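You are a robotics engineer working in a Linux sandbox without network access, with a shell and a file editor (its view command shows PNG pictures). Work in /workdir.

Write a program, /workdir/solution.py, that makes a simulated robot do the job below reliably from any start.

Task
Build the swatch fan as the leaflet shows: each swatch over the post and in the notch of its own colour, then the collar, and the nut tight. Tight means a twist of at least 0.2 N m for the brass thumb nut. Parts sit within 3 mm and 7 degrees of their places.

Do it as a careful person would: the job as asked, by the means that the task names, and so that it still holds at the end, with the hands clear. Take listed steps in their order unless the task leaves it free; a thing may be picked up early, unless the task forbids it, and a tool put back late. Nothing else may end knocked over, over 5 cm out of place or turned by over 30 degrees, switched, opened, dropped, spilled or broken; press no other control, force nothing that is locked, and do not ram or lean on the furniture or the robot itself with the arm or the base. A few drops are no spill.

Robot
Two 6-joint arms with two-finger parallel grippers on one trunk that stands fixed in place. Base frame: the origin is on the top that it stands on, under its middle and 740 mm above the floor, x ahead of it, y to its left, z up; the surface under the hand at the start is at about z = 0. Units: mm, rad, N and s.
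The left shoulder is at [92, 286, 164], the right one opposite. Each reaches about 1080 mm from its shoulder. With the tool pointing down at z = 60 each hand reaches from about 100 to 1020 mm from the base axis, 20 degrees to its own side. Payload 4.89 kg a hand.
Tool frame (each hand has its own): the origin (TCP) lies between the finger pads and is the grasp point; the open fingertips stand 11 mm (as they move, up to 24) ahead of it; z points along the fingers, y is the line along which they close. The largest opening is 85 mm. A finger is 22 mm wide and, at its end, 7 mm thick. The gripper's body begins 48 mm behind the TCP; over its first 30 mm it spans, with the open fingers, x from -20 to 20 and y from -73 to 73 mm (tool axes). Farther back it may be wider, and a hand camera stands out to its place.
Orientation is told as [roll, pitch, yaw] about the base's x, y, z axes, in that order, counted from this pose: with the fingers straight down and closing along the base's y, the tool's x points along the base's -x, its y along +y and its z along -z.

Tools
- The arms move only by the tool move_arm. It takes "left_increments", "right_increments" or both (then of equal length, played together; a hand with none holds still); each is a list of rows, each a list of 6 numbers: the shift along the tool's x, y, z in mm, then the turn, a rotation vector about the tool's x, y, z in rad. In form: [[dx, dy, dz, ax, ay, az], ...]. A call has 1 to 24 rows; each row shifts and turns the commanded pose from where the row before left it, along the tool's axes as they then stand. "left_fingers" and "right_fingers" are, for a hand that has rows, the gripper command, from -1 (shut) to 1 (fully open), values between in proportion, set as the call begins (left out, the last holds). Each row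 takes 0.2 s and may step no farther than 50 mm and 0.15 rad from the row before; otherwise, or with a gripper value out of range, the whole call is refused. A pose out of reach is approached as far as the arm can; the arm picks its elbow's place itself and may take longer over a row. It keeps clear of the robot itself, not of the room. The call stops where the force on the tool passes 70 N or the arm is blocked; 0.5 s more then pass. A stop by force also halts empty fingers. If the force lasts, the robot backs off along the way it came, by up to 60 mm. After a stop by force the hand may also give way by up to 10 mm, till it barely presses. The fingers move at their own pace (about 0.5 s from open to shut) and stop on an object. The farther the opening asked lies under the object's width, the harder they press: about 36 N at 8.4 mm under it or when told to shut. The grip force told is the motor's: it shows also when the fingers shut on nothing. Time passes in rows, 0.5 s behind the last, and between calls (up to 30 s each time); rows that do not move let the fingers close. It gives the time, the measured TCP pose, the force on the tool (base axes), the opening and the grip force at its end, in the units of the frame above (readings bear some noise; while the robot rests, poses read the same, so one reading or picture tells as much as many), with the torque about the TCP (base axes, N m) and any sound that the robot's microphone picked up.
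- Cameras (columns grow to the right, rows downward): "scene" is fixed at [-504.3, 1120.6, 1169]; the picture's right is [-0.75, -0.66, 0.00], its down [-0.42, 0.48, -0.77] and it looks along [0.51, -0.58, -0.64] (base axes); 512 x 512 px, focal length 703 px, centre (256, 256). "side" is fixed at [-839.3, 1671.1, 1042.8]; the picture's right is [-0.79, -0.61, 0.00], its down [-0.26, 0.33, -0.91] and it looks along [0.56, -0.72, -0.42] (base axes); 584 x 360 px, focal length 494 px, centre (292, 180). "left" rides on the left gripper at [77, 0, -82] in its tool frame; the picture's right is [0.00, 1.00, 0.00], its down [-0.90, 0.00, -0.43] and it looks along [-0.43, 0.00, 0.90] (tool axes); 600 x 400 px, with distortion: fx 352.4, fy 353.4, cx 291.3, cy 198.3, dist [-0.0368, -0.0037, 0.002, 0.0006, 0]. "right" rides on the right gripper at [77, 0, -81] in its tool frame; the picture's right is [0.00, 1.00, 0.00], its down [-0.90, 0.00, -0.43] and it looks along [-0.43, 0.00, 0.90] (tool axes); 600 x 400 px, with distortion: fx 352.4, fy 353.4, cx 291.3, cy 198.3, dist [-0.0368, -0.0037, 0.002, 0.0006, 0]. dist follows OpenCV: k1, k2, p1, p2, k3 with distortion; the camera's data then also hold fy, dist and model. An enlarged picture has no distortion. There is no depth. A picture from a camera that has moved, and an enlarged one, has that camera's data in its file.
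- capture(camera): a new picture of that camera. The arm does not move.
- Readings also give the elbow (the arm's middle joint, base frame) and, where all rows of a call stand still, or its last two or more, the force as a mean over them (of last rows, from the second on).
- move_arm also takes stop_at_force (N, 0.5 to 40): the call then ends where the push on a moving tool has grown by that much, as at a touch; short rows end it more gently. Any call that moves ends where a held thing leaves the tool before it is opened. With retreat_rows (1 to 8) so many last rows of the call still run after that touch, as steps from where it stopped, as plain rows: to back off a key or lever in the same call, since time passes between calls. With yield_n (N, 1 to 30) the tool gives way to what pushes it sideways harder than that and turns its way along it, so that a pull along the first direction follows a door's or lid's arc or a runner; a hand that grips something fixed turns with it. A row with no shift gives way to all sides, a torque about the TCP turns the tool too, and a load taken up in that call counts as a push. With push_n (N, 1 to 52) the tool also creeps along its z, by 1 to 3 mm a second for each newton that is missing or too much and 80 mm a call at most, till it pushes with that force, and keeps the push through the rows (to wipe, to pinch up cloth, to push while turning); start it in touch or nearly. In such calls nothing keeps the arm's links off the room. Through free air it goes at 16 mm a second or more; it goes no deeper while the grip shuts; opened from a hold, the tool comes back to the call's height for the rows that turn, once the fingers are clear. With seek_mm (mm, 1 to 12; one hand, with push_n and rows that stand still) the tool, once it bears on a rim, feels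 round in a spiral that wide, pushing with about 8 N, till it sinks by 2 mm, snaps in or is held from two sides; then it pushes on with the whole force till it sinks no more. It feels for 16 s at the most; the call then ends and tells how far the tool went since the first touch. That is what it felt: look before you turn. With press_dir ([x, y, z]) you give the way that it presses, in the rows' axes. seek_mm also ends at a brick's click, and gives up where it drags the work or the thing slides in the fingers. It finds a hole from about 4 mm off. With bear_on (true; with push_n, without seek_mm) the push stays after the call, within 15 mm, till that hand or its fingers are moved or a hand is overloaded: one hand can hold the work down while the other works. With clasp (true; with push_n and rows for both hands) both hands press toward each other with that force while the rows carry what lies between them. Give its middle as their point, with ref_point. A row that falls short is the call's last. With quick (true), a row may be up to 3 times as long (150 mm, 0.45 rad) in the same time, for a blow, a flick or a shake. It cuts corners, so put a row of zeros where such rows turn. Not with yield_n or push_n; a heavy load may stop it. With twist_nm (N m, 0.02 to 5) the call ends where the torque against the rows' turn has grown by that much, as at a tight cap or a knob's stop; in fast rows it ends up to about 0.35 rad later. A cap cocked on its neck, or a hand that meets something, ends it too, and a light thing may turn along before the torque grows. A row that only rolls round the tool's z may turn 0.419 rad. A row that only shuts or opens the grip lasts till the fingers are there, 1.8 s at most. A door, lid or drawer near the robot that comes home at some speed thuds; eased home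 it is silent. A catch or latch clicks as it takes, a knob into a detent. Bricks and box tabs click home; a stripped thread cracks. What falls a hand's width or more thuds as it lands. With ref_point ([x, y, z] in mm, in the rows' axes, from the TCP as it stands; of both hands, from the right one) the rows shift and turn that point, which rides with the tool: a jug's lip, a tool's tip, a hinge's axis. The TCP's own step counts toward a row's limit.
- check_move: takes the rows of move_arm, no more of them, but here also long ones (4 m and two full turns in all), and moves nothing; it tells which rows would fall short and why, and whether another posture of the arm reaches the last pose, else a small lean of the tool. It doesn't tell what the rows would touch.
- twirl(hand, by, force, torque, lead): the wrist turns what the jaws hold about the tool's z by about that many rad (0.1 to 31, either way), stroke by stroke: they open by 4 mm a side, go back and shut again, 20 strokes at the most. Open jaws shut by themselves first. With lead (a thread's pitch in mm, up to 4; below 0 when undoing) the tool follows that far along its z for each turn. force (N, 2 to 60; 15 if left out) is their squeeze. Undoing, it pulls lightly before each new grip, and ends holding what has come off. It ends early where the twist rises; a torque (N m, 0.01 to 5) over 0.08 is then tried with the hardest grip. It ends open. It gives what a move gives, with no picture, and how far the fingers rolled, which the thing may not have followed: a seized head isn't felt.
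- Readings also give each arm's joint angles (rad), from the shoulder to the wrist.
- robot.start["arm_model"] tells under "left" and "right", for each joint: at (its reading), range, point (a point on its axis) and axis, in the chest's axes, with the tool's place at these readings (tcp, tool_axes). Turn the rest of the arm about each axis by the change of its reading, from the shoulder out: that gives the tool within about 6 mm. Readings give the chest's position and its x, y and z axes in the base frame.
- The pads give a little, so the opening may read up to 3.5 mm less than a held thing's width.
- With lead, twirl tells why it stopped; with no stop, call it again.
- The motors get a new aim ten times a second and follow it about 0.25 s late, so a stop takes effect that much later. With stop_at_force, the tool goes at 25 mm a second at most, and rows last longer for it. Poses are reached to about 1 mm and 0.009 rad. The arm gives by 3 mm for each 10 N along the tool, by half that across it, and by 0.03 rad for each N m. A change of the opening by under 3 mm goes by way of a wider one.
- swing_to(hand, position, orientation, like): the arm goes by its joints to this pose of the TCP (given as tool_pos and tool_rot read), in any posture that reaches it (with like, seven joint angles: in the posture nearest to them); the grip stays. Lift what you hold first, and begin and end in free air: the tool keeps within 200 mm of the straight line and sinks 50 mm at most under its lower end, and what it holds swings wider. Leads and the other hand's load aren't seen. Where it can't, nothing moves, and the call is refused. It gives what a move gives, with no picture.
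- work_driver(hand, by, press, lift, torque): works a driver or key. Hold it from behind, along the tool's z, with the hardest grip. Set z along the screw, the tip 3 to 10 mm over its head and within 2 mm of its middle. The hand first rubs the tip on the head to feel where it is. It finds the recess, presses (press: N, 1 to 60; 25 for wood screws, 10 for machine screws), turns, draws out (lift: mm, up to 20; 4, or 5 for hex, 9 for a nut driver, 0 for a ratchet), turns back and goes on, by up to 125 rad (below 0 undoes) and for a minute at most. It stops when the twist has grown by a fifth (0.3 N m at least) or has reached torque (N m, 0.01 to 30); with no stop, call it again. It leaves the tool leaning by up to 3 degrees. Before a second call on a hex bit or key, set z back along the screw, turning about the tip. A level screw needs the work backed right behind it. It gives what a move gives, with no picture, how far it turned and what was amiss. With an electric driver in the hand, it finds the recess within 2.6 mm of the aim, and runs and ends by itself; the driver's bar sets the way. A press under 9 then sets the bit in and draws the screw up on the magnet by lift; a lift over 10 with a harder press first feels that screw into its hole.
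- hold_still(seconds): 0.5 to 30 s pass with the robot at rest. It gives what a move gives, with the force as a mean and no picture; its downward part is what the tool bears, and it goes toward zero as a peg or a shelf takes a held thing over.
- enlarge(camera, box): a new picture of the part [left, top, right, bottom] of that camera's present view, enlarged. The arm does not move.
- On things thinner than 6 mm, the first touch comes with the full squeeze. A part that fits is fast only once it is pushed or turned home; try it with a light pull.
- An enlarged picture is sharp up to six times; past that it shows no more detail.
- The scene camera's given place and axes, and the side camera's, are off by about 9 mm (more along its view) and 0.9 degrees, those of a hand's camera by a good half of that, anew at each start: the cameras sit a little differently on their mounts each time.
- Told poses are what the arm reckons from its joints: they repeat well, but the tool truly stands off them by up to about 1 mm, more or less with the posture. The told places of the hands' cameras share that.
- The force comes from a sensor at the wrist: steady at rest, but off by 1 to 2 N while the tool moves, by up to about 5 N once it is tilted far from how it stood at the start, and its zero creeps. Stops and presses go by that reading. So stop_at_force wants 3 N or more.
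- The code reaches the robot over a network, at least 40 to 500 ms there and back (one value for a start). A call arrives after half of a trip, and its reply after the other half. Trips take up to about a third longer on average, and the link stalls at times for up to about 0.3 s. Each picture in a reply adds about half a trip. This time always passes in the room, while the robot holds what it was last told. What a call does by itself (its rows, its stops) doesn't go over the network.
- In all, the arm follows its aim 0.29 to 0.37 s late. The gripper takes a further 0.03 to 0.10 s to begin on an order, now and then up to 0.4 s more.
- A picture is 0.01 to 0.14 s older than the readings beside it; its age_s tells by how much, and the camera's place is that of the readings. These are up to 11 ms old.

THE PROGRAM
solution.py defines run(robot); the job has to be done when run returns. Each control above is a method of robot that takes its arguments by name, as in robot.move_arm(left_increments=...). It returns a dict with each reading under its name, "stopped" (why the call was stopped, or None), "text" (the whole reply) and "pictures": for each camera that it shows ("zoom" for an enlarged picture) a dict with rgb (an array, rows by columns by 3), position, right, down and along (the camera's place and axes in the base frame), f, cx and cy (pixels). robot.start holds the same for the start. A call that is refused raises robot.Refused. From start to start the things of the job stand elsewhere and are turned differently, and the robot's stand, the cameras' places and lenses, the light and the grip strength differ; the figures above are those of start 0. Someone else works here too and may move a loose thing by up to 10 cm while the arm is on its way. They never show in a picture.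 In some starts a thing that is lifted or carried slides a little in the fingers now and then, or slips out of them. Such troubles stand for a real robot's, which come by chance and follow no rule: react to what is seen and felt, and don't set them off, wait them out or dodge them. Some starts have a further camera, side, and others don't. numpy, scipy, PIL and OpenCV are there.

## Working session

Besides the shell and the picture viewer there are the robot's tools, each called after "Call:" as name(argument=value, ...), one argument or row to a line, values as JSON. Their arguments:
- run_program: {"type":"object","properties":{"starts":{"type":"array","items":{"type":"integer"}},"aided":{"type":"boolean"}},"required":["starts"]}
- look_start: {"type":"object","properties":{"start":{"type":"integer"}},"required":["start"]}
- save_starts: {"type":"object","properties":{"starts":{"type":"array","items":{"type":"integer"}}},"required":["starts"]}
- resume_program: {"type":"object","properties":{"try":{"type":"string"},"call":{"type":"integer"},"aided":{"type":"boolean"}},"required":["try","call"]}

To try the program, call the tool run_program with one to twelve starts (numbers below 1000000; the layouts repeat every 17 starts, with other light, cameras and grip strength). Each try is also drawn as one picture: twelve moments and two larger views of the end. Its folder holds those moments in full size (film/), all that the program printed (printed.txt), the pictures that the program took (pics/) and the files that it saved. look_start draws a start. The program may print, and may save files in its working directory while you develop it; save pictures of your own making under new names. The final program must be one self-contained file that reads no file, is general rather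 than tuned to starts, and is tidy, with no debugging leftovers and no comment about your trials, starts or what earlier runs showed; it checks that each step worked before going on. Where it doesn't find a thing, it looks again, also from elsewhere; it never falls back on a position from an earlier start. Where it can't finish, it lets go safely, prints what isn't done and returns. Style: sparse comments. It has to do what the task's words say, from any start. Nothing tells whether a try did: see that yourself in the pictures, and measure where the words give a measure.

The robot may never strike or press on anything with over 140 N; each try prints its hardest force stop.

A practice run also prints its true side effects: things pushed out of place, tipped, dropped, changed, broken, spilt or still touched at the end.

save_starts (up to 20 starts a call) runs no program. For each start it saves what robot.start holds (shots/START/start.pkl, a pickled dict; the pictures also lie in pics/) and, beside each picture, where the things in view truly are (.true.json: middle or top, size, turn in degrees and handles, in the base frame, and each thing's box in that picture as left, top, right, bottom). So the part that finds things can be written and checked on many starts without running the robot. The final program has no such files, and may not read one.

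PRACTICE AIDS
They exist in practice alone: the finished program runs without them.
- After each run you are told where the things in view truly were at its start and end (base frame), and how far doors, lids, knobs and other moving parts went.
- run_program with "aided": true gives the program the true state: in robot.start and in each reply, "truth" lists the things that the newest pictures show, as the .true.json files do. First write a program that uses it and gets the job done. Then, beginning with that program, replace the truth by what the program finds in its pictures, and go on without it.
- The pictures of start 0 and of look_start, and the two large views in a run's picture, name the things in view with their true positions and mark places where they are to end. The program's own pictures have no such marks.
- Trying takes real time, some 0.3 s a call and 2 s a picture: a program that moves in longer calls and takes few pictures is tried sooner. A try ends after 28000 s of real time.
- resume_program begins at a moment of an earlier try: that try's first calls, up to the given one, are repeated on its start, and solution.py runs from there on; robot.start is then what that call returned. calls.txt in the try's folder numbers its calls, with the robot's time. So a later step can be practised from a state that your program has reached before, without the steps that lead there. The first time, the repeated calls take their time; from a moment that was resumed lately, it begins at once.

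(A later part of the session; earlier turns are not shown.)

View /tmp/a.jpg

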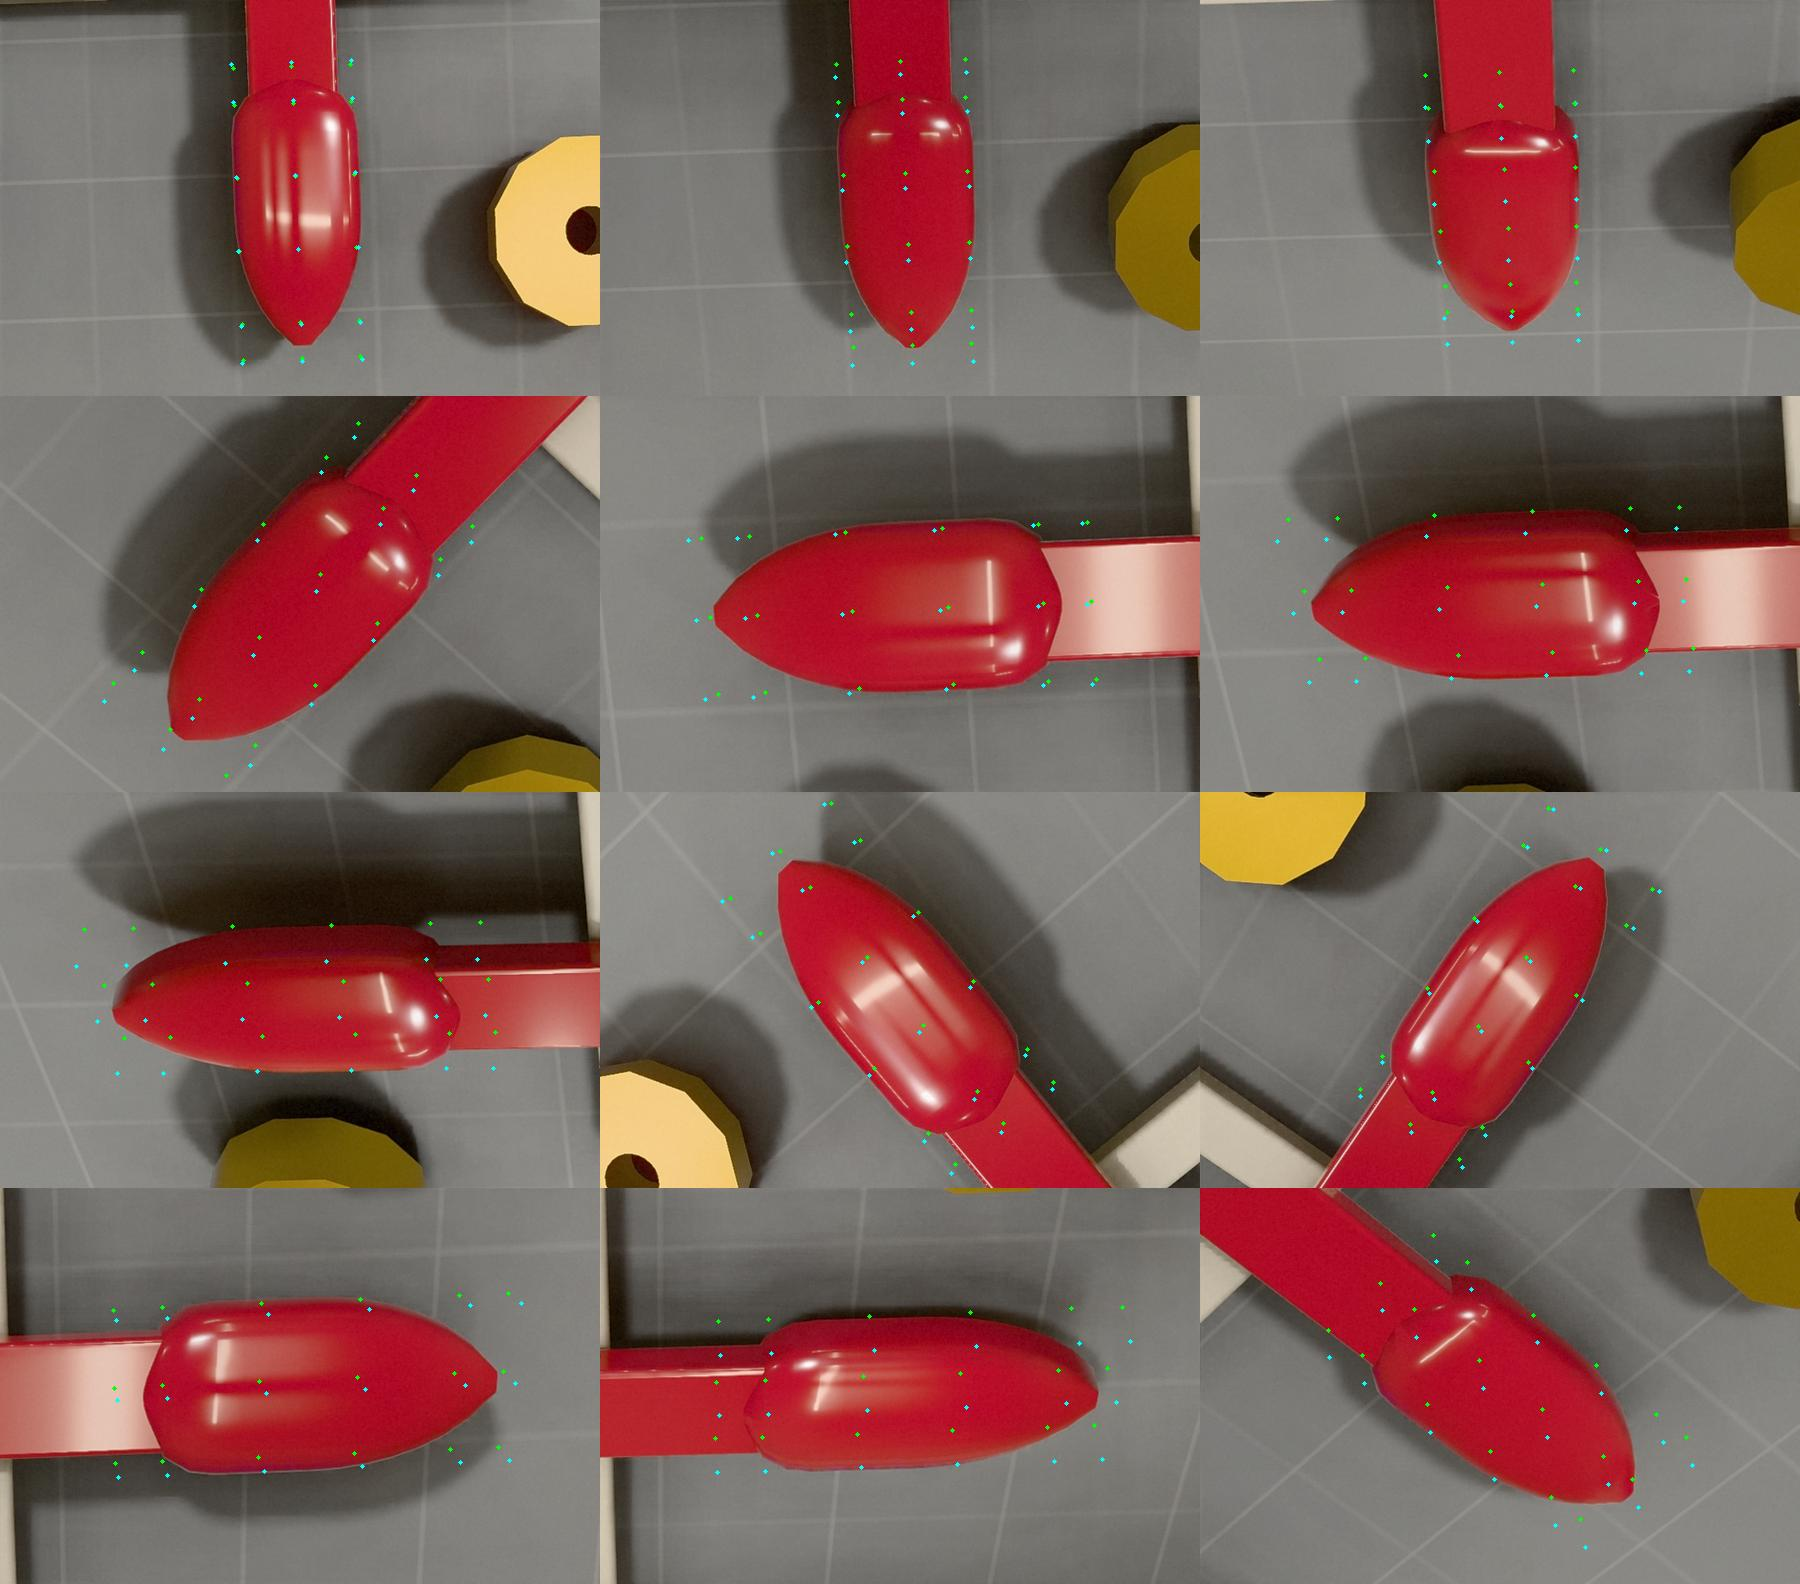

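```bash
cd /workdir && ls && wc -l dev/*.py && cat dev/core.py
```

```text
dev
dev_v1
pics
runs
shots
solution.py
start0
   319 dev/arm.py
   149 dev/arm_old.py
    48 dev/base.py
    37 dev/bundle.py
   403 dev/core.py
   237 dev/core_old.py
    16 dev/draw.py
    14 dev/exp.py
     7 dev/fit2.py
    33 dev/fit3.py
    13 dev/fit4.py
    30 dev/fit5.py
    30 dev/fitstand.py
   116 dev/hooks.py
   417 dev/job.py
     4 dev/mk.py
    38 dev/mock.py
    20 dev/off.py
    42 dev/paramfit.py
    68 dev/parts.py
   116 dev/parts_old.py
    19 dev/reg.py
    15 dev/resume.py
     9 dev/sheet.py
    23 dev/t_cal.py
   168 dev/things.py
    37 dev/tri.py
    42 dev/x_drop.py
    59 dev/x_insert.py
    27 dev/x_nut.py
    59 dev/x_reach.py
    73 dev/x_seq.py
    26 dev/x_survey.py
  2714 total
import copy
import math
from functools import cache, cached_property

import cv2
import numpy as np
from scipy.spatial import ConvexHull
from scipy.spatial.transform import Rotation

UP = np.array([0.0, 0.0, 1.0])
HUES = dict(red=(-5, 16), orange=(27, 13), yellow=(50, 12), green=(119, 35), blue=(224, 24), purple=(278, 26),
            brass=(44, 12))
TINTS = list(HUES) + ["pale", "dark"]
inv = np.linalg.inv
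norm = np.linalg.norm


def unit(v):
    return v / norm(v, axis=-1, keepdims=True)


def wrap(a):
    return (a + math.pi) % (2 * math.pi) - math.pi


def best(scored):
    return max(scored, key=lambda pair: pair[1], default=(None, 0.0))


def ramp(x, zero, one):
    return np.clip((x - zero) / (one - zero), 0, 1)


def turn(vector):
    return cv2.Rodrigues(np.asarray(vector, float))[0]


def about_z(angle):
    return turn([0, 0, angle])


def frame(rot=np.eye(3), pos=(0, 0, 0)):
    T = np.eye(4)
    T[:3, :3], T[:3, 3] = rot, pos
    return T


def nudge(x):
    return frame(turn(x[3:6]), x[:3])


def shifted(T, by):
    return frame(T[:3, :3], T[:3, 3] + by)


def rotvec(rot):
    return Rotation.from_matrix(rot).as_rotvec()


def carry(T, points):
    return np.asarray(points, float) @ T[:3, :3].T + T[:3, 3]


def ring(radius, z, n=24, phase=0.0):
    a = phase + np.arange(n) * 2 * math.pi / n
    return np.c_[radius * np.cos(a), radius * np.sin(a), np.full(n, float(z))]


def flat(corners, z):
    return np.c_[np.asarray(corners, float), np.full(len(corners), float(z))]


def rect(x0, x1, y0, y1, z):
    return flat([(x0, y0), (x1, y0), (x1, y1), (x0, y1)], z)


class Model:
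    """Convex solids, and samples of their edges: point, direction, the two faces' normals, crease, weight, tint."""

    def __init__(self, step=1.2):
        self.step = step
        self.edges = np.zeros((0, 15))
        self.solids = []

    def edge(self, a, b, n1, n2, weight, tint=-1):
        n = max(1, int(norm(b - a) / self.step))
        points = a + (b - a) * ((np.arange(n) + 0.5) / n)[:, None]
        rest = np.r_[unit(b - a), n1, n2, float(tint < 0 and n1 @ n2 < 0.8), weight, tint]
        return np.c_[points, np.tile(rest, (n, 1))]

    def solid(self, low, high, weights=(1, 1, 1)):
        """A prism or frustum between two anticlockwise rings; weights for its low, side and high edges."""
        n = len(low)
        sides = unit(np.cross(np.roll(low, -1, 0) - low, high - low))
        top = unit(np.cross(high - high.mean(0), np.roll(high, -1, 0) - high.mean(0)).sum(0))
        rows = [self.edges]
        for i in range(n):
            j = (i + 1) % n
            for a, b, other, w in ((low[i], low[j], -top, weights[0]), (low[i], high[i], sides[i - 1], weights[1]),
                                   (high[i], high[j], top, weights[2])):
                if w:
                    rows.append(self.edge(a, b, sides[i], other, w))
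        self.edges = np.vstack(rows)
        normals = np.vstack([sides, top, -top])
        offsets = np.sum(normals * np.vstack([low, high[0], low[0]]), 1)
        self.solids.append((normals, offsets, np.vstack([low, high])))
        return self

    def hull(self, corners, colour, weight):
        """A coloured body, of which only the outline counts."""
        hull, rows = ConvexHull(corners), [self.edges]
        normals = hull.equations[:, :3]
        for i, (face, neighbours) in enumerate(zip(hull.simplices, hull.neighbors)):
            for k, j in enumerate(neighbours):
                if j > i and normals[i] @ normals[j] < 0.9999:
                    rows.append(self.edge(*corners[np.delete(face, k)], normals[i], normals[j], weight, TINTS.index(colour)))
        self.edges = np.vstack(rows)
        planes = np.unique(hull.equations.round(4), axis=0)
        self.solids.append((planes[:, :3], -planes[:, 3], corners))
        return self

    def lines(self, corners, facing, weight=1.0):
        for a, b in zip(corners[:-1], corners[1:]):
            rows = self.edge(np.array(a, float), np.array(b, float), facing, facing, weight)
            rows[:, 12] = 1.0
            self.edges = np.vstack([self.edges, rows])
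        return self

    def circle(self, radius, z, weight=1.0, facing=UP):
        points = ring(radius, z, 32)
        return self.lines(np.vstack([points, points[:1]]), facing, weight)

    def add(self, other, T=np.eye(4), weight=1.0):
        e = other.edges.copy()
        e[:, :3] = carry(T, e[:, :3])
        e[:, 3:12] = (e[:, 3:12].reshape(-1, 3) @ T[:3, :3].T).reshape(-1, 9)
        e[:, 13] *= weight
        self.edges = np.vstack([self.edges, e[e[:, 13] > 0]])
        for normals, offsets, corners in other.solids:
            normals = normals @ T[:3, :3].T
            self.solids.append((normals, offsets + normals @ T[:3, 3], carry(T, corners)))
        return self

    def hides(self, points, eye):
        ray = eye - points
        way = unit(ray)
        hidden = np.zeros(len(points), bool)
        for normals, offsets, corners in self.solids:
            middle = (corners.min(0) + corners.max(0)) / 2
            radius, gap = norm(corners - middle, axis=1).max(), eye - middle
            i = np.flatnonzero((gap @ gap - (way @ gap) ** 2 < radius ** 2) & ~hidden)
            if len(i):
                slope = ray[i] @ normals.T
                slope[np.abs(slope) < 1e-9] = 1e-9
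                t = (offsets - 0.02 - (points[i] + 0.25 * way[i]) @ normals.T) / slope
                hidden[i] = np.where(slope < 0, t, 0).max(1) < np.where(slope > 0, t, 1).min(1)
        return hidden

    def room(self, points):
        """Roughly how far these points keep from the solids."""
        return min(((points @ normals.T - offsets).max(1).min() for normals, offsets, _ in self.solids), default=math.inf)

    def visible(self, eye):
        e = self.edges
        ray = eye - e[:, :3]
        a, b = np.sum(ray * e[:, 6:9], 1) > 0, np.sum(ray * e[:, 9:12], 1) > 0
        e = e[(a != b) | (a & b & (e[:, 12] > 0))]
        return e[~self.hides(e[:, :3], eye)]


class View:
    """A picture with its camera; mount is the correction of the told camera frame."""

    def __init__(self, pic, mount=np.eye(4), white=None):
        self.rgb = np.ascontiguousarray(pic["rgb"])
        self.f = np.array([pic["f"], pic.get("fy", pic["f"])], float)
        self.c = np.array([pic["cx"], pic["cy"]], float)
        if pic.get("dist") is not None:
            K = np.array([[self.f[0], 0, self.c[0]], [0, self.f[1], self.c[1]], [0, 0, 1]])
            self.rgb = cv2.undistort(self.rgb, K, np.asarray(pic["dist"], float))
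        u, _, v = np.linalg.svd(np.array([pic["right"], pic["down"], pic["along"]], float).T)
        self.told = frame(u @ v, pic["position"])
        self.T = self.told @ mount
        self.cover = Model()
        self.white = self.grey_level() if white is None else white
        self.size = np.array(self.rgb.shape[1::-1])
        self.smooth = cv2.GaussianBlur(np.sqrt(self.rgb.astype(np.float32) / 255 + 0.01), (0, 0), 0.9)

    def grey_level(self):
        px = self.rgb[::4, ::4].reshape(-1, 3) + 1.0
        level = px.mean(1)
        grey = (level >= np.percentile(level, 40)) & (px.min(1) > 0.55 * px.max(1))
        return np.median(px[grey] / level[grey, None], 0) * np.median(level[grey]) if grey.any() else np.full(3, 128.0)

    @cached_property
    def tints(self):
        """How much each pixel shows of each of TINTS; last, whether it is in open view."""
        balanced = cv2.GaussianBlur((self.rgb / self.white).astype(np.float32), (0, 0), 0.8)
        hue, saturation, value = cv2.split(cv2.cvtColor(balanced, cv2.COLOR_RGB2HSV))
        vivid = ramp(saturation, 0.2, 0.45) * ramp(value, 0.25, 0.45)
        layers = [vivid * ramp(abs((hue - mid + 180) % 360 - 180), wide, 0.6 * wide) for mid, wide in HUES.values()]
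        layers += [ramp(value, 0.6, 1.3) * ramp(saturation, 0.45, 0.25), ramp(value, 0.75, 0.35)]
        clear = np.zeros(hue.shape, np.float32)
        clear[1:-1, 1:-1] = 1
        for _, _, corners in self.cover.solids:
            cv2.fillConvexPoly(clear, cv2.convexHull(self.pixels(corners).astype(np.int32)), 0)
        return np.dstack(layers + [np.ones_like(clear)]) * clear[..., None]

    def among(self, scene):
        view = copy.copy(self)
        view.cover = Model().add(self.cover).add(scene)
        return view

    @property
    def eye(self):
        return self.T[:3, 3]

    def pixels(self, points, T=None):
        T = self.T if T is None else T
        d = (np.asarray(points, float) - T[:3, 3]) @ T[:3, :3]
        return self.c + self.f * d[..., :2] / np.maximum(d[..., 2:], 1.0) - 0.5

    def ray(self, pixel):
        d = (np.asarray(pixel, float) + 0.5 - self.c) / self.f
        return np.concatenate([d, np.ones(d.shape[:-1] + (1,))], -1) @ self.T[:3, :3].T

    def on_level(self, pixel, z):
        d = self.ray(pixel)
        return self.eye + d * (z - self.eye[2]) / d[..., 2:]

    def scale(self, point):
        return self.f[0] / norm(self.eye - point)

    def shows(self, points, margin=3):
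        points = np.atleast_2d(points)
        px = self.pixels(points)
        return np.all((px >= margin) & (px < self.size - margin), 1) & ~self.cover.hides(points, self.eye)

    def sample(self, px):
        px = px.astype(np.float32)
        return cv2.remap(self.smooth, px[..., 0], px[..., 1], cv2.INTER_LINEAR, borderMode=cv2.BORDER_REPLICATE)


def match_edges(view, model, T, reach):
    """For each visible edge sample, the nearest strong picture edge within reach (mm)."""
    e = model.visible(carry(inv(T), view.eye))
    e = e[view.shows(carry(T, e[:, :3]))] if len(e) else e
    if len(e) < 3:
        return None
    points = carry(T, e[:, :3])
    px = view.pixels(points)
    along = unit(view.pixels(points + 0.2 * e[:, 3:6] @ T[:3, :3].T) - px + 1e-9)
    across = along[:, ::-1] * [1, -1]
    scale = view.scale(points.mean(0))
    span = int(max(2.5, reach * scale)) + 2
    steps = np.arange(-span, span + 1.0)
    line = px[:, None] + steps[None, :, None] * across[:, None]
    wide = max(1.0, 0.2 * scale)
    profile = sum(view.sample(line + k * wide * along[:, None]) for k in (-1, -0.5, 0, 0.5, 1)) / 5
    grad = norm(profile[:, 2:] - profile[:, :-2], axis=2) / 2
    mid = grad[:, 1:-1]
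    floor = 2.0 * np.percentile(grad, 25) + 0.001
    peak = (mid >= grad[:, :-2]) & (mid >= grad[:, 2:]) & (mid > 1.5 * floor)
    score = peak * np.sqrt(mid) * np.exp(-0.9 * (steps[2:-2] / (span - 1.5)) ** 2)
    k, i = score.argmax(1), np.arange(len(e))
    a, b, c = grad[i, k], grad[i, k + 1], grad[i, k + 2]
    shift = steps[k + 2] + (0.5 * (a - c) / np.minimum(a - 2 * b + c, -1e-9)).clip(-0.5, 0.5)
    strength = (score[i, k] > 0) * np.clip((b - floor) / (3 * floor + 0.006), 0, 1)
    return dict(view=view, points=e[:, :3], across=across, found=px + shift[:, None] * across, scale=scale,
                weight=e[:, 13] * strength, wanted=e[:, 13])


def edge_errors(m, T, camera=None):
    return np.sum((m["view"].pixels(carry(T, m["points"]), camera) - m["found"]) * m["across"], 1) / m["scale"]


def solve(errors, weights, spread, offset, soft):
    """Robust Gauss-Newton; spread and offset give a prior on each unknown."""
    x = np.zeros(len(spread))
    r0 = errors(x)
    h = np.minimum(spread, 1.0) * 1e-3
    J = np.array([(errors(np.eye(len(x))[i] * h[i]) - r0) / h[i] for i in range(len(x))]).T
    for _ in range(6):
        w = weights / (1 + ((r0 + J @ x) / soft) ** 2) ** 2 / (2 * soft) ** 2
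        H = J.T @ (J * w[:, None]) + np.diag(spread ** -2.0)
        x = -np.linalg.solve(H, J.T @ (w * r0) + offset * spread ** -2.0)
    return x


def fit(views, model, T, spread, reaches=(3, 2, 1.2, 0.7, 0.4, 0.3), pivot=(0, 0, 0)):
    """The pose of a model from its edges, and the share of them that the pictures bear out."""
    spread, total = np.asarray(spread, float), np.zeros(6)

    def moved(x):
        return T @ frame(pos=pivot) @ nudge(x) @ frame(pos=-np.array(pivot))

    for reach in reaches:
        matches = [m for m in (match_edges(v, model, T, reach) for v in views) if m]
        if not matches:
            return T, 0.0
        weights = np.concatenate([m["weight"] for m in matches])

        def errors(x):
            return np.concatenate([edge_errors(m, moved(x)) for m in matches])

        soft = max(0.5 * reach, 0.8 / min(m["scale"] for m in matches))
        x = solve(errors, weights, spread, total, soft)
        good = np.abs(errors(x)) < max(0.2, 0.7 / min(m["scale"] for m in matches))
        T, total = moved(x), total + x
    wanted = np.concatenate([m["wanted"] for m in matches])
    return T, float(np.sum(np.minimum(2 * weights, wanted) * good) / wanted.sum())


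def slide(view, model, poses, reach, keep=1):
    """The best of these poses with their scores, each also shifted across the picture by up to reach (mm)."""
    scale = max(view.scale(T[:3, 3]) for T in poses)
    shrink = min(1.0, 2.0 / scale)
    small = cv2.resize(view.smooth, None, fx=shrink, fy=shrink, interpolation=cv2.INTER_AREA)
    gx, gy = (cv2.Sobel(small, cv2.CV_32F, a, 1 - a) / 8 for a in (1, 0))
    soft = 3 * np.median(np.hypot(gx, gy)) + 0.004
    span = int(reach * scale * shrink) + 1
    maps = []
    for a in np.arange(12) * math.pi / 12:
        across = norm(gx * math.cos(a) + gy * math.sin(a), axis=2)
        along = norm(gy * math.cos(a) - gx * math.sin(a), axis=2)
        response = cv2.GaussianBlur((across - along) / (np.hypot(across, along) + soft), (0, 0), 1.0)
        maps.append(np.pad(response, span))
    found = []
    for T in poses:
        e = model.visible(carry(inv(T), view.eye))
        points = carry(T, e[:, :3])
        seen = view.shows(points, 1.5 / shrink)
        if seen.sum() < 12:
            continue
        px = view.pixels(points[seen])
        along = view.pixels(points[seen] + 0.2 * e[seen, 3:6] @ T[:3, :3].T) - px
        bins = np.round(np.arctan2(-along[:, 0], along[:, 1]) * 12 / math.pi).astype(int) % 12
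        score = np.zeros((2 * span + 1,) * 2, np.float32)
        for (u, v), b, w in zip(np.round((px + 0.5) * shrink - 0.5).astype(int), bins, e[seen, 13]):
            score += w * maps[b][v:v + 2 * span + 1, u:u + 2 * span + 1]
        v, u = np.unravel_index(score.argmax(), score.shape)
        mid = points[seen].mean(0)
        depth = (mid - view.eye) @ view.T[:3, 2]
        moved = view.eye + depth * view.ray(view.pixels(mid) + np.array([u - span, v - span]) / shrink)
        found.append((shifted(T, moved - mid), score[v, u] / (e[seen, 13].sum() + 10)))
    return sorted(found, key=lambda f: -f[1])[:keep]


def likeness(views, probes, x):
    """How well each pose (x, y, z, yaw, pitch, roll) puts the probes (x, y, z, tint, weight) on their tints."""
    points = probes[:, :3] @ Rotation.from_euler("ZYX", x[:, 3:]).as_matrix().transpose(0, 2, 1) + x[:, None, :3]
    tint, weight = probes[:, 3].astype(int), probes[:, 4]
    got, wanted = 0.0, 0.3 * weight.clip(0).sum()
    for view in views:
        u, v = np.clip(view.pixels(points) + 0.5, 0, view.size - 1).astype(int).transpose(2, 0, 1)
        got = got + view.tints[v, u, tint] @ weight
        wanted = wanted + view.tints[v, u, -1] @ weight.clip(0)
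    return got / wanted


def search(views, probes, heights, tilt, allowed):
    """The pose whose colours the views bear out best, among the places that allowed() admits, and its score."""
    rng = np.random.default_rng(0)
    mid = np.median(probes[probes[:, 4] > 0, :3], 0)
    probes = probes - np.r_[mid, 0, 0]
    vivid = probes[(probes[:, 4] > 0) & (probes[:, 3] < len(HUES))]
    low, high = np.add(heights, mid[2])
    seeds = [np.zeros((0, 6))]
    for view in views:
        for tint in np.unique(vivid[:, 3]):
            spots, anchors = np.argwhere(view.tints[..., int(tint)] > 0.5)[:, ::-1], vivid[vivid[:, 3] == tint, :3]
            if len(spots) > 8:
                n = 5000 * len(anchors) // len(vivid)
                angles = np.c_[rng.uniform(-math.pi, math.pi, n), tilt * rng.uniform(-1, 1, n) ** 3, np.zeros(n)]
                offset = Rotation.from_euler("ZYX", angles).apply(rng.choice(anchors, n))
                level = low + (high - low) * rng.random((n, 1)) ** 2 + offset[:, 2:]
                seeds.append(np.c_[view.on_level(rng.choice(spots, n), level) - offset, angles])
    x = np.vstack(seeds)
    for step in (8, 6, 4, 3, 2, 1.5, 1, 0.5, 0):
        x = x[allowed(x[:, :3]) & (x[:, 2] >= low) & (x[:, 2] <= high) & (abs(x[:, 4]) <= tilt)]
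        if not len(x):
            return None, 0.0
        score = np.concatenate([likeness(views, probes, x[i:i + 2000]) for i in range(0, len(x), 2000)])
        top = x[np.argsort(-score)[:int(15 + 15 * step)]]
        noise = rng.normal(size=(1500, 6)) * step * [1, 1, 0, 0.015, 0.015 * (tilt > 0), 0]
        x = rng.choice(top, 1500) + noise
        x[:, :3] += unit(x[:, :3] - views[0].eye) * rng.normal(size=(1500, 1)) * 1.5 * step
        x = np.vstack([top, x])
    return frame(Rotation.from_euler("ZYX", top[0, 3:]).as_matrix(), top[0, :3]) @ frame(pos=-mid), float(score.max())


def holes(view, z, keep=40):
    """Places on this level where a small dark spot lies in an even ring, the clearest first."""
    steps = np.arange(-420.0, 421.0)
    grid = np.dstack([*np.meshgrid(steps, steps), np.zeros((len(steps),) * 2)]) + view.on_level(view.size / 2, z)
    px = view.pixels(grid)
    grey = view.sample(px).mean(2)
    band = cv2.circle(np.zeros((15, 15), np.uint8), (7, 7), 7, 1)
    low, high = cv2.erode(grey, band), cv2.dilate(grey, band)
    score = (low - cv2.GaussianBlur(grey, (0, 0), 1.5)) / (high - low + 0.25 * low)
    peaks = (score > 0.1) & (score == cv2.dilate(score, np.ones((15, 15))))
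    places = grid[peaks][np.argsort(-score[peaks])]
    return places[view.shows(places, 6)][:keep] if len(places) else places
```

```bash
cd /workdir && cat dev/parts.py dev/things.py
```

```text
COLOURS = ["red", "orange", "yellow", "green", "blue", "purple"]
BOARD, RAIL, BOSS, POST, HUB = 6.0, 15.0, 18.0, 68.0, 5.0


def notch_frame(k, z=0.0):
    return frame(about_z(math.radians(50 - 20 * k)), [0, 0, z])


def post_model():
    m = Model(1.0).solid(ring(2.85, BOSS), ring(2.85, 51.2), weights=(0, 1, 0))
    m.solid(ring(3.02, 51.2), ring(3.02, POST - 1), weights=(0.5, 1, 0))
    return m.solid(ring(3.02, POST - 1), ring(2.03, POST), weights=(0, 0, 1))


def stand_model():
    m = Model(1.5).add(post_model(), np.eye(4))
    front = [(104.7 * math.cos(a), 104.7 * math.sin(a)) for a in np.radians(np.linspace(-65.8, 65.8, 19))]
    back = [(30.6 * math.cos(a) - 1, 30.6 * math.sin(a)) for a in np.radians(np.linspace(138.4, 221.6, 7))]
    m.solid(flat(front + back, 0), flat(front + back, 9.4), weights=(0.1, 0.1, 0.2))
    m.solid(ring(12, 10), ring(12, BOSS))
    for k in range(6):
        floor = 17.1 + HUB * k
        block = Model(1.5).solid(rect(72, 82, -9.7, 9.7, 10), rect(72, 82, -9.7, 9.7, floor), weights=(1, 1, 0.3))
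        for y in ((-9.7, -6.75), (6.75, 9.7)):
            block.solid(rect(72, 82, *y, floor), rect(72, 82, *y, floor + 4.95), weights=(0, 0.5, 0.2))
        m.add(block, notch_frame(k))
    return m


def washer_model(height):
    return Model().solid(ring(11.07, 0), ring(11.07, height), weights=(1, 1, 2)).circle(3.29, height, 2)


def swatch_model():
    m = washer_model(HUB)
    m.solid(rect(9, 98, -5.9, 5.9, 0.5), rect(9, 98, -5.9, 5.9, 4.2), weights=(0.3, 0, 0.3))
    half = [(97.5, 5), (101, 7.7), (106, 8.3), (116, 8.1), (122, 7), (127, 4.9), (132, 0.9)]
    nail = [(x, -y) for x, y in half] + half[::-1]
    return m.solid(flat(nail, 0.3), flat(nail, 4.0), weights=(0.2, 0, 0.2))


def nut_model():
    m = Model().solid(ring(6, 0), ring(6, 4), weights=(0, 0, 0))
    m.solid(ring(13, 4, 12, math.pi / 12), ring(13, 13, 12, math.pi / 12), weights=(1, 0.5, 2))
    return m.circle(3.29, 13, 2)


def probe(points, tint, weight):
    return np.c_[points, np.full(len(points), TINTS.index(tint)), np.full(len(points), weight)]


def swatch_probes(colour):
    stem = [(x, y * (-1) ** i) for i, x in enumerate(range(15, 128, 4)) for y in [3.5 if x < 122 else 0]]
    flanks = [(x, y) for x in range(20, 130, 15) for y in (-13, 13)] + [(139, 0), (145, 0)]
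    hub = ring(7.5, HUB, 8)
    return np.vstack([probe(flat(stem + [(110, 6), (110, -6)], 4), colour, 1), probe(flat(flanks, 4), colour, -1.5),
                      probe(hub, colour, -1), probe(hub, "pale", 1), probe([(0, 0, HUB)], "pale", -2)])


def stand_probes():
    rows = [probe(flat([(-20, 0), (0, 35), (0, -35), (40, 0), (45, 40), (45, -40), (96, 0)], 10), "dark", 0.5)]
    for k, colour in enumerate(COLOURS):
        notch = notch_frame(k, 17.1 + HUB * k)
        inside = [(77, 0, 0), (74, 3, 0), (80, -3, 0), (77, 8, 4), (77, -8, 4)]
        rows += [probe(carry(notch, inside), colour, 1), probe(carry(notch, [(77, 20, 0), (77, -20, 0)]), colour, -1)]
    return np.vstack(rows)


class Thing:
    """T is where it was last seen; outline is what a close-up of it has to show."""

    spread = np.array([4, 4, 4, 0.05, 0.05, 0.05])
    pivot = (0, 0, 0)
    yaws = [0.0]
    sure = 0.35

    def __init__(self, name, model, outline):
        self.name, self.model, self.outline = name, model, np.array(outline, float)
        self.T = None
        self.ruled_out = []

    def points(self):
        return carry(self.T, self.outline)

    def spot(self, views, allowed, taken, lies):
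        """Its rough pose from its colours, or None."""
        found = []
        for heights, tilt in lies:
            found.append(search(views, self.probes, heights, tilt, allowed))
            if found[-1][1] > 0.72:
                break
        T, score = best(found)
        return T if score > 0.5 else None

    def guesses(self, views):
        middle = self.points().mean(0)
        found = [search(views, self.probes, *lie, lambda p: norm(p - middle, axis=-1) < 90) for lie in self.lies]
        found = [T for T, score in found if score > 0.35]
        return found + [P for T in found for P, _ in slide(views[-1], self.model, depths(views[-1], T, 12), 6, keep=2)]

    def resembles(self, views, T):
        x = np.r_[T[:3, 3], Rotation.from_matrix(T[:3, :3]).as_euler("ZYX")]
        return likeness(views, self.probes, x[None])[0] > 0.25

    def near(self, views, T, spread, reach=4.0):
        """Its pose and the quality of the fit, where it is known to within reach (mm)."""
        slid = slide(views[-1], self.model, [T @ frame(about_z(yaw)) for yaw in self.yaws], reach)
        return best(fit(views, self.model, P, spread, (2, 1.2, 0.7, 0.4, 0.3), self.pivot) for P in [T] + [P for P, _ in slid])

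    def match(self, views, scene):
        """Its pose in these close-ups and the quality of the fit, 0 where it is not in them."""
        among = [view.among(scene) for view in views]
        spread = self.spread * ([1, 1, 1, 0.1, 0.1, 1] if len(views) == 1 else 1)
        T, quality = self.near(among, self.T, spread)
        if quality < self.sure + 0.15 or not self.resembles(views, T):
            fits = [fit(among, self.model, P, spread, pivot=self.pivot) for P in self.guesses(views)]
            T, quality = best(f for f in fits + [(T, quality)] if self.resembles(views, f[0]))
        for x in np.random.default_rng(0).normal(size=(8, 6)) * spread * 0.4:
            if 0 < quality < self.sure + 0.15:
                start = T @ frame(pos=self.pivot) @ nudge(x) @ frame(pos=-np.array(self.pivot))
                T, quality = best([(T, quality), fit(among, self.model, start, spread, pivot=self.pivot)])
        return T, quality


def depths(view, T, span):
    return [shifted(T, d * unit(T[:3, 3] - view.eye)) for d in np.arange(-span, span + 1, 6)]


class Stand(Thing):
    spread = np.array([4, 4, 4, 0.03, 0.03, 0.04])
    pivot = (35, 0, 20)
    lies = [((-1, 8), 0)]
    sure = 0.2

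    def __init__(self):
        super().__init__("stand", stand_model(), [(-30, 0, 0), (43, 95, 0), (43, -95, 0), (105, 0, 0), (0, 0, POST)])
        self.probes = stand_probes()
        self.top = post_model().solid(ring(12, 10), ring(12, BOSS))

    def take(self, part):
        edges = self.model.edges
        edges[(norm(edges[:, :2], axis=1) < 11.5) & (edges[:, 2] < part.seat[2, 3] + 0.1), 13] *= 0.05
        self.model.add(part.model, part.seat, 0.5)
        self.top = post_model().add(part.model, part.seat)


class Part(Thing):
    """A grip pinches it at one of pinches, with the fingertips depth beyond; seat is its place on the stand."""

    def grips(self, leans=(0.0, 0.25, -0.25, 0.5, -0.5, 0.75, -0.75)):
        """Tool poses in its own frame, each with how awkward it is."""
        for i, pinch in enumerate(self.pinches):
            for yaw in self.grip_yaws:
                for lean in leans:
                    grip = frame(tool_rot(yaw, lean), pinch) @ frame(pos=[0, 0, self.depth - tip_ahead(self.width)])
                    tool = (self.T @ grip)[:3, :3]
                    yield grip, 2 * i + 6 * abs(lean) + 8 * max(0, tilt_of(-tool[:, 2]) - 0.3) + 10 * abs(tool[2, 1])


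class Swatch(Part):
    width, depth = 12.0, 3.3
    pinches = [(r, 0, 2.3) for r in (30, 42, 54, 20)]
    grip_yaws, seat_yaws = [0.0, math.pi], [0.0]
    pivot = (30, 0, 2)
    spread = np.array([4, 4, 4, 0.1, 0.05, 0.05])
    lies = [((12, 17), 0), ((0, 75), 0.7)]

    def __init__(self, k):
        super().__init__(COLOURS[k] + " swatch", swatch_model(), [(-11, 0, 0), (133, 0, 0)])
        self.probes, self.seat = swatch_probes(COLOURS[k]), notch_frame(k, BOSS + HUB * k)

    def sits(self, off):
        hub, stem = carry(off, [(0, 0, 0), (77, 0, 0)])
        return norm(hub[:2]) < 2 and abs(hub[2]) < 2.5 and abs(stem[1]) < 2 and abs(stem[2]) < 2.5


class Washer(Part):
    """The collar or the nut: round, with a hole through its middle."""

    grip_yaws = seat_yaws = list(np.arange(12) * math.pi / 6)
    lies = None

    def __init__(self, name, model, height):
        super().__init__(name, model, ring(13, height / 2, 4))
        self.height, self.pivot = height, (0, 0, height / 2)

    def resembles(self, views, T):
        return True

    def stances(self, top):
        leans = [np.zeros(3)] + list(ring(0.65, 0, 8))
        return [frame(turn(lean), top) @ frame(pos=[0, 0, -self.height]) for lean in leans]

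    def brass(self, view, T):
        u, v = np.clip(view.pixels(carry(T, ring(8, self.height))), 0, view.size - 1).astype(int).T
        return view.tints[v, u, TINTS.index("brass")].mean()

    def spot(self, views, allowed, taken, lies):
        found = []
        for view in views:
            for place in holes(view, BOARD + self.height):
                known = [view.on_level(view.pixels(p), place[2]) for p in taken + self.ruled_out]
                if allowed(place) and all(norm(p - place) > 16 for p in known):
                    for T, score in slide(view, self.model, self.stances(place), 2):
                        found.append((T, score + self.shine * self.brass(view, T)))
        T, score = best(found)
        return T if score > 0.28 else None

    def guesses(self, views):
        top = frame(pos=carry(self.T, (0, 0, self.height)))
        return [P for view in views
                for P, _ in slide(view, self.model, [T for at in depths(view, top, 48) for T in self.stances(at[:3, 3])], 14, 5)]

    def sits(self, off):
        return norm(off[:2, 3]) < 2 and self.sunk < off[2, 3] < 2.2 and tilt_of(off[:3, 2]) < 0.14


class Collar(Washer):
    width, depth, pinches = 22.0, 2.5, [(0, 0, 4)]
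    spread = np.array([4, 4, 4, 0.08, 0.08, 1e-4])
    seat, sunk, shine = frame(pos=[0, 0, BOSS + 6 * HUB]), -2.5, -0.3

    def __init__(self):
        super().__init__("collar", washer_model(8), 8.0)


class Nut(Washer):
    width, depth, pinches = 25.0, 5.5, [(0, 0, 8.5)]
    spread = np.array([4, 4, 4, 0.08, 0.08, 0.3])
    yaws = list(np.radians([0, 5, 10, 15, -10, -5]))
    seat, sunk, shine = frame(pos=[0, 0, 62]), -8.5, 0.3

    def __init__(self):
        super().__init__("nut", nut_model(), 13.0)
```

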